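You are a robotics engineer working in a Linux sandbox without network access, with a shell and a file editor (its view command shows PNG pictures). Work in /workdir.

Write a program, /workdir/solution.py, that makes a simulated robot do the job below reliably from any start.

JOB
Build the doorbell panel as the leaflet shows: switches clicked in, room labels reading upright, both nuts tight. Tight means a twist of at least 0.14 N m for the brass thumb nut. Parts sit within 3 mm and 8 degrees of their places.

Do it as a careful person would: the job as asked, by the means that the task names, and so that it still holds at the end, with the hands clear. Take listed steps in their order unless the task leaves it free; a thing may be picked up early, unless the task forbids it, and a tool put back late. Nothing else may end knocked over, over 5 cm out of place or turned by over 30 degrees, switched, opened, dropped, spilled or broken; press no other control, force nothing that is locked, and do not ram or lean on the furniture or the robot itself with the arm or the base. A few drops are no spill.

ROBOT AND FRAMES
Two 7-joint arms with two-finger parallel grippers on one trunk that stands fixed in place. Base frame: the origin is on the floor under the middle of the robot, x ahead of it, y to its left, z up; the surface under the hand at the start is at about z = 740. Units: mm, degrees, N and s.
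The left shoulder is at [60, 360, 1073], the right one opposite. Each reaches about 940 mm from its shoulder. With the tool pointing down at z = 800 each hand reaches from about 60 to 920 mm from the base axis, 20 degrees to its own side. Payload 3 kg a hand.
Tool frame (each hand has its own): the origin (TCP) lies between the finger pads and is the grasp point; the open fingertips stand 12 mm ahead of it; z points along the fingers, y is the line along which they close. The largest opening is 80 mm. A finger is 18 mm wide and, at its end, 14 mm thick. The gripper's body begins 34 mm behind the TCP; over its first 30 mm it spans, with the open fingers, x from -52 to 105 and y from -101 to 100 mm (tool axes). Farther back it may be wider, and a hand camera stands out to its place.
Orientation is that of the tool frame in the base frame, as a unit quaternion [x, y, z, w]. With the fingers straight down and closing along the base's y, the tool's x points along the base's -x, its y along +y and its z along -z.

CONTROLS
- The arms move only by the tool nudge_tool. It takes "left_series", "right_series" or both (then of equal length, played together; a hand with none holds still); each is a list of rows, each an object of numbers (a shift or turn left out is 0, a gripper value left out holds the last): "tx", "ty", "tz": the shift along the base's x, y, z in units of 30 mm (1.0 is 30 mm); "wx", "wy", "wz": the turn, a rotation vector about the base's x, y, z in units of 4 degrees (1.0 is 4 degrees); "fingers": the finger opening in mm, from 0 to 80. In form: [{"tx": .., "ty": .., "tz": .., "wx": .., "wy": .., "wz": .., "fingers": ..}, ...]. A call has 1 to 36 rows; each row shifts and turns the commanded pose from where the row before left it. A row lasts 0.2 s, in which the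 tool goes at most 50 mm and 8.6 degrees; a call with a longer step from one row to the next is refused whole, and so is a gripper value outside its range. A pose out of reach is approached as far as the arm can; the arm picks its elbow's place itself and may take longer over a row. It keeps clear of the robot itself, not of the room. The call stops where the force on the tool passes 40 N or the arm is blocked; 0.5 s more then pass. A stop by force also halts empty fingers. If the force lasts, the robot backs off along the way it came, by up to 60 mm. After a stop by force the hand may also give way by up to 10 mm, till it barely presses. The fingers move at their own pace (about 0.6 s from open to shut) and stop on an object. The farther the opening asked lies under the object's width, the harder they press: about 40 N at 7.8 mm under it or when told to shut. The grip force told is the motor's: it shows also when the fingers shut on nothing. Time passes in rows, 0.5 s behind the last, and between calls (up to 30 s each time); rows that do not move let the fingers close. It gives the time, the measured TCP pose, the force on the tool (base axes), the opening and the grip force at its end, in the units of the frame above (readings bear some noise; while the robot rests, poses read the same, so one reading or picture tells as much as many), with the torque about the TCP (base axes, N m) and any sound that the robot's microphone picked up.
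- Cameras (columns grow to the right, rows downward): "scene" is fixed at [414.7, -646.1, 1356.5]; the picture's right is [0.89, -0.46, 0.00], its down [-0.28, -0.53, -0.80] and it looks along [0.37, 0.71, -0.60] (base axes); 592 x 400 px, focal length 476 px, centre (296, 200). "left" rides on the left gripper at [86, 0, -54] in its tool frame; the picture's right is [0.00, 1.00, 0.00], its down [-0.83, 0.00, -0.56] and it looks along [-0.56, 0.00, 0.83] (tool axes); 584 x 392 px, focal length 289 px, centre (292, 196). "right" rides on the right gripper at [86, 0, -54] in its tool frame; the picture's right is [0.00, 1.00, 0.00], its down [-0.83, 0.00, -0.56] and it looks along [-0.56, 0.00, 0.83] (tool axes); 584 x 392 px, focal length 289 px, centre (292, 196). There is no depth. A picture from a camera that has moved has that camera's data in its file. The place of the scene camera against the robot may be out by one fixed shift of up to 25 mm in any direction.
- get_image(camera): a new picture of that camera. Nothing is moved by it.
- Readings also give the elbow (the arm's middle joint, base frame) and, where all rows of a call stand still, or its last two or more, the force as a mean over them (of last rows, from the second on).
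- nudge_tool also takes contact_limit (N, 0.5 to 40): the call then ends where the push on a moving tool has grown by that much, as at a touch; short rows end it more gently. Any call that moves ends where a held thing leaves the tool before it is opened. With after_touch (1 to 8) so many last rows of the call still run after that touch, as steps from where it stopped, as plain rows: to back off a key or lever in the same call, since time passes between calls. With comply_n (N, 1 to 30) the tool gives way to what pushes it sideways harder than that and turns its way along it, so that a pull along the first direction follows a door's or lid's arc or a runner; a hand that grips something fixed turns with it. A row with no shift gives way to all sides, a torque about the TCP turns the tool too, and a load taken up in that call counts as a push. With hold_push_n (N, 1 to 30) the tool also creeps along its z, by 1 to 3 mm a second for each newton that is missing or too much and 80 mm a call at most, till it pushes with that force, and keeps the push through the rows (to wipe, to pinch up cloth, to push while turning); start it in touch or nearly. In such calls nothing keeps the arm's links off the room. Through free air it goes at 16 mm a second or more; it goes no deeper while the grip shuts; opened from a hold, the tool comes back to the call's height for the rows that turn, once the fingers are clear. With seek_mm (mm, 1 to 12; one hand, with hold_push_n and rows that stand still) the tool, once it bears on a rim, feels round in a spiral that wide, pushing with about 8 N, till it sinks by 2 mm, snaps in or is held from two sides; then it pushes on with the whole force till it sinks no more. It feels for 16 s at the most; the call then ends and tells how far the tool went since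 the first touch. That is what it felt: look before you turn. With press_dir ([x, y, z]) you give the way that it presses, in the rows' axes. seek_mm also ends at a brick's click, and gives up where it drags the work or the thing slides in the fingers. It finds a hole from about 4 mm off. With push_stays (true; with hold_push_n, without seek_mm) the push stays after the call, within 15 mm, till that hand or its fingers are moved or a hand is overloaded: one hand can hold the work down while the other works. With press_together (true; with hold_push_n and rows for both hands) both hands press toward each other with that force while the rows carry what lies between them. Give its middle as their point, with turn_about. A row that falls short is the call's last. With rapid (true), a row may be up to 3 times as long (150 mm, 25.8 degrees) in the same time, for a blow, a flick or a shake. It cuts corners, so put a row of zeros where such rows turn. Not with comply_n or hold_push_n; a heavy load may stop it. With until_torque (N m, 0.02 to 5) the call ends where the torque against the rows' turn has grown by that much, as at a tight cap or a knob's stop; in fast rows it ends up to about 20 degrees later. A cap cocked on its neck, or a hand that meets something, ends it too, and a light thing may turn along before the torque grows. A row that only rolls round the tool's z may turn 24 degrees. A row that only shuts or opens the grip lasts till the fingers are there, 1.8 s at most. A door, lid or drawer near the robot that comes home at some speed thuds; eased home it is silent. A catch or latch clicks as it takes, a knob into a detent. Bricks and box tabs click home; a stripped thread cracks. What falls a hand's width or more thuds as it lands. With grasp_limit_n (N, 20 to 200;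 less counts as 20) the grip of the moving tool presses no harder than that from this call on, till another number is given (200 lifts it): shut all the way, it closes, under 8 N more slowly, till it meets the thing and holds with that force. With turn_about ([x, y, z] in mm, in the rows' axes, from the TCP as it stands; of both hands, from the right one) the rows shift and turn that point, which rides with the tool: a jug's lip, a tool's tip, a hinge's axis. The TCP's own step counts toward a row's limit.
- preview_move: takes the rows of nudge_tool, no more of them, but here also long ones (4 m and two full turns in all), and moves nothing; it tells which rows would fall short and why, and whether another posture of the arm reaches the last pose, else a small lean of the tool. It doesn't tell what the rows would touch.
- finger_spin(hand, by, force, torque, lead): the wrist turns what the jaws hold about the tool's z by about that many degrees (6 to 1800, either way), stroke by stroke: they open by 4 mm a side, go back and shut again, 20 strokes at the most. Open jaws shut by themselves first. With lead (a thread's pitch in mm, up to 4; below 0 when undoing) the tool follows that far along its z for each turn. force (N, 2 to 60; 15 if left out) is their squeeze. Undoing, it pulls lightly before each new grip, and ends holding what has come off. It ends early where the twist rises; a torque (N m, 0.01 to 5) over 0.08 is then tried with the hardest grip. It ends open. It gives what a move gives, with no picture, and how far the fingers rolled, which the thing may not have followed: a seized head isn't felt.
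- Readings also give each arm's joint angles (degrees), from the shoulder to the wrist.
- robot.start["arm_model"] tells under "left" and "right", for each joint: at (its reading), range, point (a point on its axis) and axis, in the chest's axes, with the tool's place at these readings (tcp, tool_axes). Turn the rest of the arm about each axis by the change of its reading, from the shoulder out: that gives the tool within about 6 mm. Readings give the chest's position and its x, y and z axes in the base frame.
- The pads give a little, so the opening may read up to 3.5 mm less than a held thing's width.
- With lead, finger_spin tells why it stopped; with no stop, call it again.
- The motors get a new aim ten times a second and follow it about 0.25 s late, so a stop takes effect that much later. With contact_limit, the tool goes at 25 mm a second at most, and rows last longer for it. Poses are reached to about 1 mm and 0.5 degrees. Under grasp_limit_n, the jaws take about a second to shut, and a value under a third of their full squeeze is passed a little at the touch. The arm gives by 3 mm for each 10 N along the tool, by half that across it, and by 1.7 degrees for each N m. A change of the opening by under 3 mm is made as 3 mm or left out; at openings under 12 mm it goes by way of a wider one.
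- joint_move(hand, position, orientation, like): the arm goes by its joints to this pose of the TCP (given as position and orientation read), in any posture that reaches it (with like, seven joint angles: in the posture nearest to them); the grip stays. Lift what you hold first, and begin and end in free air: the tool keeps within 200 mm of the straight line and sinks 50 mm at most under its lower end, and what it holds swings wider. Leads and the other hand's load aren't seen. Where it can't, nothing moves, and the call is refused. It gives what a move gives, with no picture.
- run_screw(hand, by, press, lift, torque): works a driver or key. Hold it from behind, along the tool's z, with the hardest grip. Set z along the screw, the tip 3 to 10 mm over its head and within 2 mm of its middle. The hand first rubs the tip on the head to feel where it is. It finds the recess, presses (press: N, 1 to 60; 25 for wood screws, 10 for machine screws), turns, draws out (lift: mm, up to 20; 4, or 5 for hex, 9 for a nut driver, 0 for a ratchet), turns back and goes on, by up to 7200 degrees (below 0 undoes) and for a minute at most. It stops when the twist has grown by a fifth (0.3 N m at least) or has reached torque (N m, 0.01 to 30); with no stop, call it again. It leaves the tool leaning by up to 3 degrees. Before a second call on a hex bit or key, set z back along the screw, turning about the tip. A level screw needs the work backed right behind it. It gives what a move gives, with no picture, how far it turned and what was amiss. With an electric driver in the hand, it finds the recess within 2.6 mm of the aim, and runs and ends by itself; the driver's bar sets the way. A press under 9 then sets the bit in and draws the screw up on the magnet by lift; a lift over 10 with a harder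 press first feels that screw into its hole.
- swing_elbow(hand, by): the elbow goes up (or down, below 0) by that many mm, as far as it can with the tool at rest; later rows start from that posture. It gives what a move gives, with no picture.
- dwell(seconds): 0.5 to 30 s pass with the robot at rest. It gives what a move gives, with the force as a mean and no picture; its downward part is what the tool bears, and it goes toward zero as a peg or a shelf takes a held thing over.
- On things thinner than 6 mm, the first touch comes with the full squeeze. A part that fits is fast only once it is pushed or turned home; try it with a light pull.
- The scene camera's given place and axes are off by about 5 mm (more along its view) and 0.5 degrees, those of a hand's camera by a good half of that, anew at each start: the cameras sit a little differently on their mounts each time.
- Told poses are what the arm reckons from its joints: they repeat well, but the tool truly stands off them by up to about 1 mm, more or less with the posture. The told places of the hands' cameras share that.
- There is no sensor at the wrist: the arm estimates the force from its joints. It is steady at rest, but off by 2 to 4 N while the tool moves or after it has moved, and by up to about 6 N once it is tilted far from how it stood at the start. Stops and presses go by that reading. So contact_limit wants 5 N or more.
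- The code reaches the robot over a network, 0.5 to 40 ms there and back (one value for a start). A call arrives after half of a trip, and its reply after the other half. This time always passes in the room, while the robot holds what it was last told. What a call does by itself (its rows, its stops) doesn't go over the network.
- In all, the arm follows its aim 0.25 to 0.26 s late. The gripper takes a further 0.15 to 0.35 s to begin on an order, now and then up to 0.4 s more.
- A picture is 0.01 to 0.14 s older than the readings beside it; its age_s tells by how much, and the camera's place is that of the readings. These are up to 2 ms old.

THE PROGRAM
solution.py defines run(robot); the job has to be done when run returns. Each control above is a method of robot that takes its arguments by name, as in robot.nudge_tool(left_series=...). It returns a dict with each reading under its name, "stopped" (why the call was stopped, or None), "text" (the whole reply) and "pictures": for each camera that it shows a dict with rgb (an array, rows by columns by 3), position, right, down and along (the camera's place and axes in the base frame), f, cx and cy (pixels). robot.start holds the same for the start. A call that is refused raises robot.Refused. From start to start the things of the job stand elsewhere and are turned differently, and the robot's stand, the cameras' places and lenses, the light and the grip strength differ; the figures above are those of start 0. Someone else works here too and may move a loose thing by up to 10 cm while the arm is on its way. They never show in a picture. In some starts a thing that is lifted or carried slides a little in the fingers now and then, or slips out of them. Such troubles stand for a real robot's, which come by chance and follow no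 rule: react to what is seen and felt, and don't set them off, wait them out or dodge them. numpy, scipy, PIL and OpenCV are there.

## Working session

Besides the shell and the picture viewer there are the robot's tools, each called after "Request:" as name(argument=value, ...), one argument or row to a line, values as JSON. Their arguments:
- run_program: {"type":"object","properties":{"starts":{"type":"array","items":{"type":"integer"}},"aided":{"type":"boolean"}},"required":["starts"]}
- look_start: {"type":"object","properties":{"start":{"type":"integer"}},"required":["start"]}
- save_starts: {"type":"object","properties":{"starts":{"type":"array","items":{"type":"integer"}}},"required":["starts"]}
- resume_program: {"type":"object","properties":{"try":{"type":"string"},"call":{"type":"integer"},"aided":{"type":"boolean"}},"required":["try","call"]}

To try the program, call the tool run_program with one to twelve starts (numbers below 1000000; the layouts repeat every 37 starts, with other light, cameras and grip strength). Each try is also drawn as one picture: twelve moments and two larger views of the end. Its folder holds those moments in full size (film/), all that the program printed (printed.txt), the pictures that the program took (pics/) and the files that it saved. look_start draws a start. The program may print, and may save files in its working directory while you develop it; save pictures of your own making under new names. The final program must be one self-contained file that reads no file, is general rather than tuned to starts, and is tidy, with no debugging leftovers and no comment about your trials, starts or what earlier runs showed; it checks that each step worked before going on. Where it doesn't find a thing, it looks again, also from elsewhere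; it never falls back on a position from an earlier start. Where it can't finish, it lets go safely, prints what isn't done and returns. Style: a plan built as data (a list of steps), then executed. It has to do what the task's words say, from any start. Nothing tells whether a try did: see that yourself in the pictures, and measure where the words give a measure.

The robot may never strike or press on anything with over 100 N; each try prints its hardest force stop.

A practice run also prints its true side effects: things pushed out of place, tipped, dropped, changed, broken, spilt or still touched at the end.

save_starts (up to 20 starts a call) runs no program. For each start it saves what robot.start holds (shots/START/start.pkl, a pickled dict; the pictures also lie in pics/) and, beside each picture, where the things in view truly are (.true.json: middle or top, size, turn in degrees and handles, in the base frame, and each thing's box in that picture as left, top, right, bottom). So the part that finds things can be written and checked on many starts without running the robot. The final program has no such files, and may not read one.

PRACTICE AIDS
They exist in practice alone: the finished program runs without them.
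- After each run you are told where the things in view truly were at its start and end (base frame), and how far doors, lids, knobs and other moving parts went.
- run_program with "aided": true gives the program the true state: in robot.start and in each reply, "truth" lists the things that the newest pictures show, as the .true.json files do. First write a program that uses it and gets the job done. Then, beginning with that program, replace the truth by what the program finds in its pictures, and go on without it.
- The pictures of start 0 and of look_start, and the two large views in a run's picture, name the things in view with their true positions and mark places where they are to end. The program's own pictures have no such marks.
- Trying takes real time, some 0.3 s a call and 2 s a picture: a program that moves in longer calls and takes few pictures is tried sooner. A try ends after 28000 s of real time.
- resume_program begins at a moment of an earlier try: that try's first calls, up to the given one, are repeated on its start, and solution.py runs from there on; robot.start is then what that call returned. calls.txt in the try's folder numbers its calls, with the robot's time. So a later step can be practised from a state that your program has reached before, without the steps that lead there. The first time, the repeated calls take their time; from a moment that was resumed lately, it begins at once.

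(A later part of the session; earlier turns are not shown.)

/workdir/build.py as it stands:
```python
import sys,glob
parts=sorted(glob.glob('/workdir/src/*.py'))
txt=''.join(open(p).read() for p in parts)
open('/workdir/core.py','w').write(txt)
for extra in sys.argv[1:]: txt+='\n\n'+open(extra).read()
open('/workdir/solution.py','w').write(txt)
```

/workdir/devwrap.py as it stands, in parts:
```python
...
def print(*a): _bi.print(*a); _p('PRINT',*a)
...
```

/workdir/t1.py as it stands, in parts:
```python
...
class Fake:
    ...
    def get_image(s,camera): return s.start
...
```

Request:
run_program(
  starts=[16,2,3],
)

```text
start 16: the program ran to its end; ended at 905 s after 480 calls; force stops 0; side effects: none; picture: runs/062_start16/film.png
truly, at the start (base frame, mm): bell back plate middle [795.0, -30.0, 768.0], turned -96.0 degrees; bell button middle [718.0, 288.0, 749.0], turned -145.0 degrees; red room label middle [749.0, -229.0, 756.0], turned -85.0 degrees; bell button middle [745.0, 170.0, 753.0], turned 90.0 degrees; yellow room label middle [679.0, -235.0, 756.0], turned -85.0 degrees; bell button middle [745.0, 112.0, 753.0], turned 90.0 degrees; blue room label middle [819.0, -223.0, 756.0], turned -85.0 degrees; bell cover middle [756.0, -315.0, 756.0], turned -85.0 degrees; bell switch middle [834.0, 286.0, 750.0], turned -79.0 degrees; bell switch middle [670.0, 170.0, 754.0], turned -90.0 degrees; bell switch middle [670.0, 112.0, 754.0], turned -90.0 degrees; brass thumb nut middle [820.0, 210.0, 752.0], turned 90.0 degrees; brass thumb nut middle [820.0, 130.0, 752.0], turned 90.0 degrees; teal cover tray middle [753.0, -279.0, 746.0], turned -85.0 degrees; teal switch tray middle [745.0, 170.0, 746.0], turned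 -90.0 degrees
truly, at the end (base frame, mm): bell back plate middle [798.0, -31.0, 768.0], turned -96.0 degrees; bell button middle [728.0, -23.0, 785.0], turned -64.0 degrees; red room label middle [870.0, -39.0, 773.0], turned -96.0 degrees; bell button middle [785.0, -29.0, 785.0], turned 84.0 degrees; yellow room label middle [812.0, -32.0, 773.0], turned -96.0 degrees; bell button middle [843.0, -35.0, 785.0], turned 21.0 degrees; blue room label middle [755.0, -26.0, 773.0], turned -96.0 degrees; bell cover middle [798.0, -30.0, 773.0], turned -96.0 degrees; brass thumb nut middle [698.0, -20.0, 793.0], turned 61.0 degrees; brass thumb nut middle [897.0, -41.0, 793.0], turned 66.0 degrees; teal cover tray middle [753.0, -279.0, 746.0], turned -85.0 degrees; teal switch tray middle [745.0, 170.0, 746.0], turned -90.0 degrees
The doorbell panel is built.

start 2: the program ran to its end; ended at 932 s after 463 calls; force stops 0; side effects: none; picture: runs/062_start2/film.png
truly, at the start (base frame, mm): bell back plate middle [705.0, -49.0, 768.0], turned 99.0 degrees; bell button middle [812.0, 286.0, 749.0], turned 52.0 degrees; red room label middle [745.0, -223.0, 756.0], turned -98.0 degrees; bell button middle [745.0, 170.0, 753.0], turned 90.0 degrees; yellow room label middle [676.0, -213.0, 756.0], turned -98.0 degrees; bell button middle [745.0, 112.0, 753.0], turned 90.0 degrees; blue room label middle [814.0, -233.0, 756.0], turned -98.0 degrees; bell cover middle [733.0, -308.0, 756.0], turned -98.0 degrees; bell switch middle [743.0, 333.0, 750.0], turned -5.0 degrees; bell switch middle [670.0, 170.0, 754.0], turned -90.0 degrees; bell switch middle [670.0, 112.0, 754.0], turned -90.0 degrees; brass thumb nut middle [820.0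, 210.0, 752.0], turned 90.0 degrees; brass thumb nut middle [820.0, 130.0, 752.0], turned 90.0 degrees; teal cover tray middle [738.0, -272.0, 746.0], turned -98.0 degrees; teal switch tray middle [745.0, 170.0, 746.0], turned -90.0 degrees
truly, at the end (base frame, mm): bell back plate middle [706.0, -48.0, 768.0], turned 99.0 degrees; bell button middle [775.0, -36.0, 785.0], turned -14.0 degrees; red room label middle [635.0, -60.0, 773.0], turned 99.0 degrees; bell button middle [718.0, -45.0, 785.0], turned 99.0 degrees; yellow room label middle [692.0, -50.0, 773.0], turned 99.0 degrees; bell button middle [661.0, -55.0, 785.0], turned 37.0 degrees; blue room label middle [749.0, -40.0, 773.0], turned 99.0 degrees; bell cover middle [705.0, -48.0, 773.0], turned 99.0 degrees; brass thumb nut middle [805.0, -31.0, 793.0], turned 76.0 degrees; brass thumb nut middle [607.0, -64.0, 793.0], turned 79.0 degrees; teal cover tray middle [738.0, -272.0, 746.0], turned -98.0 degrees; teal switch tray middle [745.0, 170.0, 746.0], turned -90.0 degrees
The doorbell panel is built.

start 3: the program ran to its end; ended at 978 s after 506 calls; force stops 0; side effects: none; picture: runs/062_start3/film.png
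truly, at the start (base frame, mm): bell back plate middle [805.0, -75.0, 768.0], turned -80.0 degrees; bell button middle [845.0, 263.0, 749.0], turned -41.0 degrees; red room label middle [750.0, -242.0, 756.0], turned -81.0 degrees; bell button middle [795.0, 120.0, 753.0], turned 90.0 degrees; yellow room label middle [681.0, -254.0, 756.0], turned -81.0 degrees; bell button middle [795.0, 62.0, 753.0], turned 90.0 degrees; blue room label middle [819.0, -231.0, 756.0], turned -81.0 degrees; bell cover middle [764.0, -327.0, 756.0], turned -81.0 degrees; bell switch middle [796.0, 238.0, 750.0], turned 22.0 degrees; bell switch middle [720.0, 120.0, 754.0], turned -90.0 degrees; bell switch middle [720.0, 62.0, 754.0], turned -90.0 degrees; brass thumb nut middle [870.0, 160.0, 752.0], turned 90.0 degrees; brass thumb nut middle [870.0, 80.0, 752.0], turned 90.0 degrees; teal cover tray middle [758.0, -292.0, 746.0], turned -81.0 degrees; teal switch tray middle [795.0, 120.0, 746.0], turned -90.0 degrees
truly, at the end (base frame, mm): bell back plate middle [807.0, -78.0, 768.0], turned -79.0 degrees; bell button middle [738.0, -91.0, 785.0], turned -34.0 degrees; red room label middle [878.0, -64.0, 773.0], turned -79.0 degrees; bell button middle [794.0, -80.0, 785.0], turned 100.0 degrees; yellow room label middle [821.0, -75.0, 773.0], turned -79.0 degrees; bell button middle [851.0, -69.0, 785.0], turned 40.0 degrees; blue room label middle [764.0, -86.0, 773.0], turned -79.0 degrees; bell cover middle [807.0, -78.0, 773.0], turned -79.0 degrees; brass thumb nut middle [709.0, -97.0, 793.0], turned 84.0 degrees; brass thumb nut middle [905.0, -59.0, 793.0], turned -79.0 degrees; teal cover tray middle [758.0, -292.0, 746.0], turned -81.0 degrees
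set nut 1 on its stud: the nut slipped out of the fingers
The doorbell panel is built.
```

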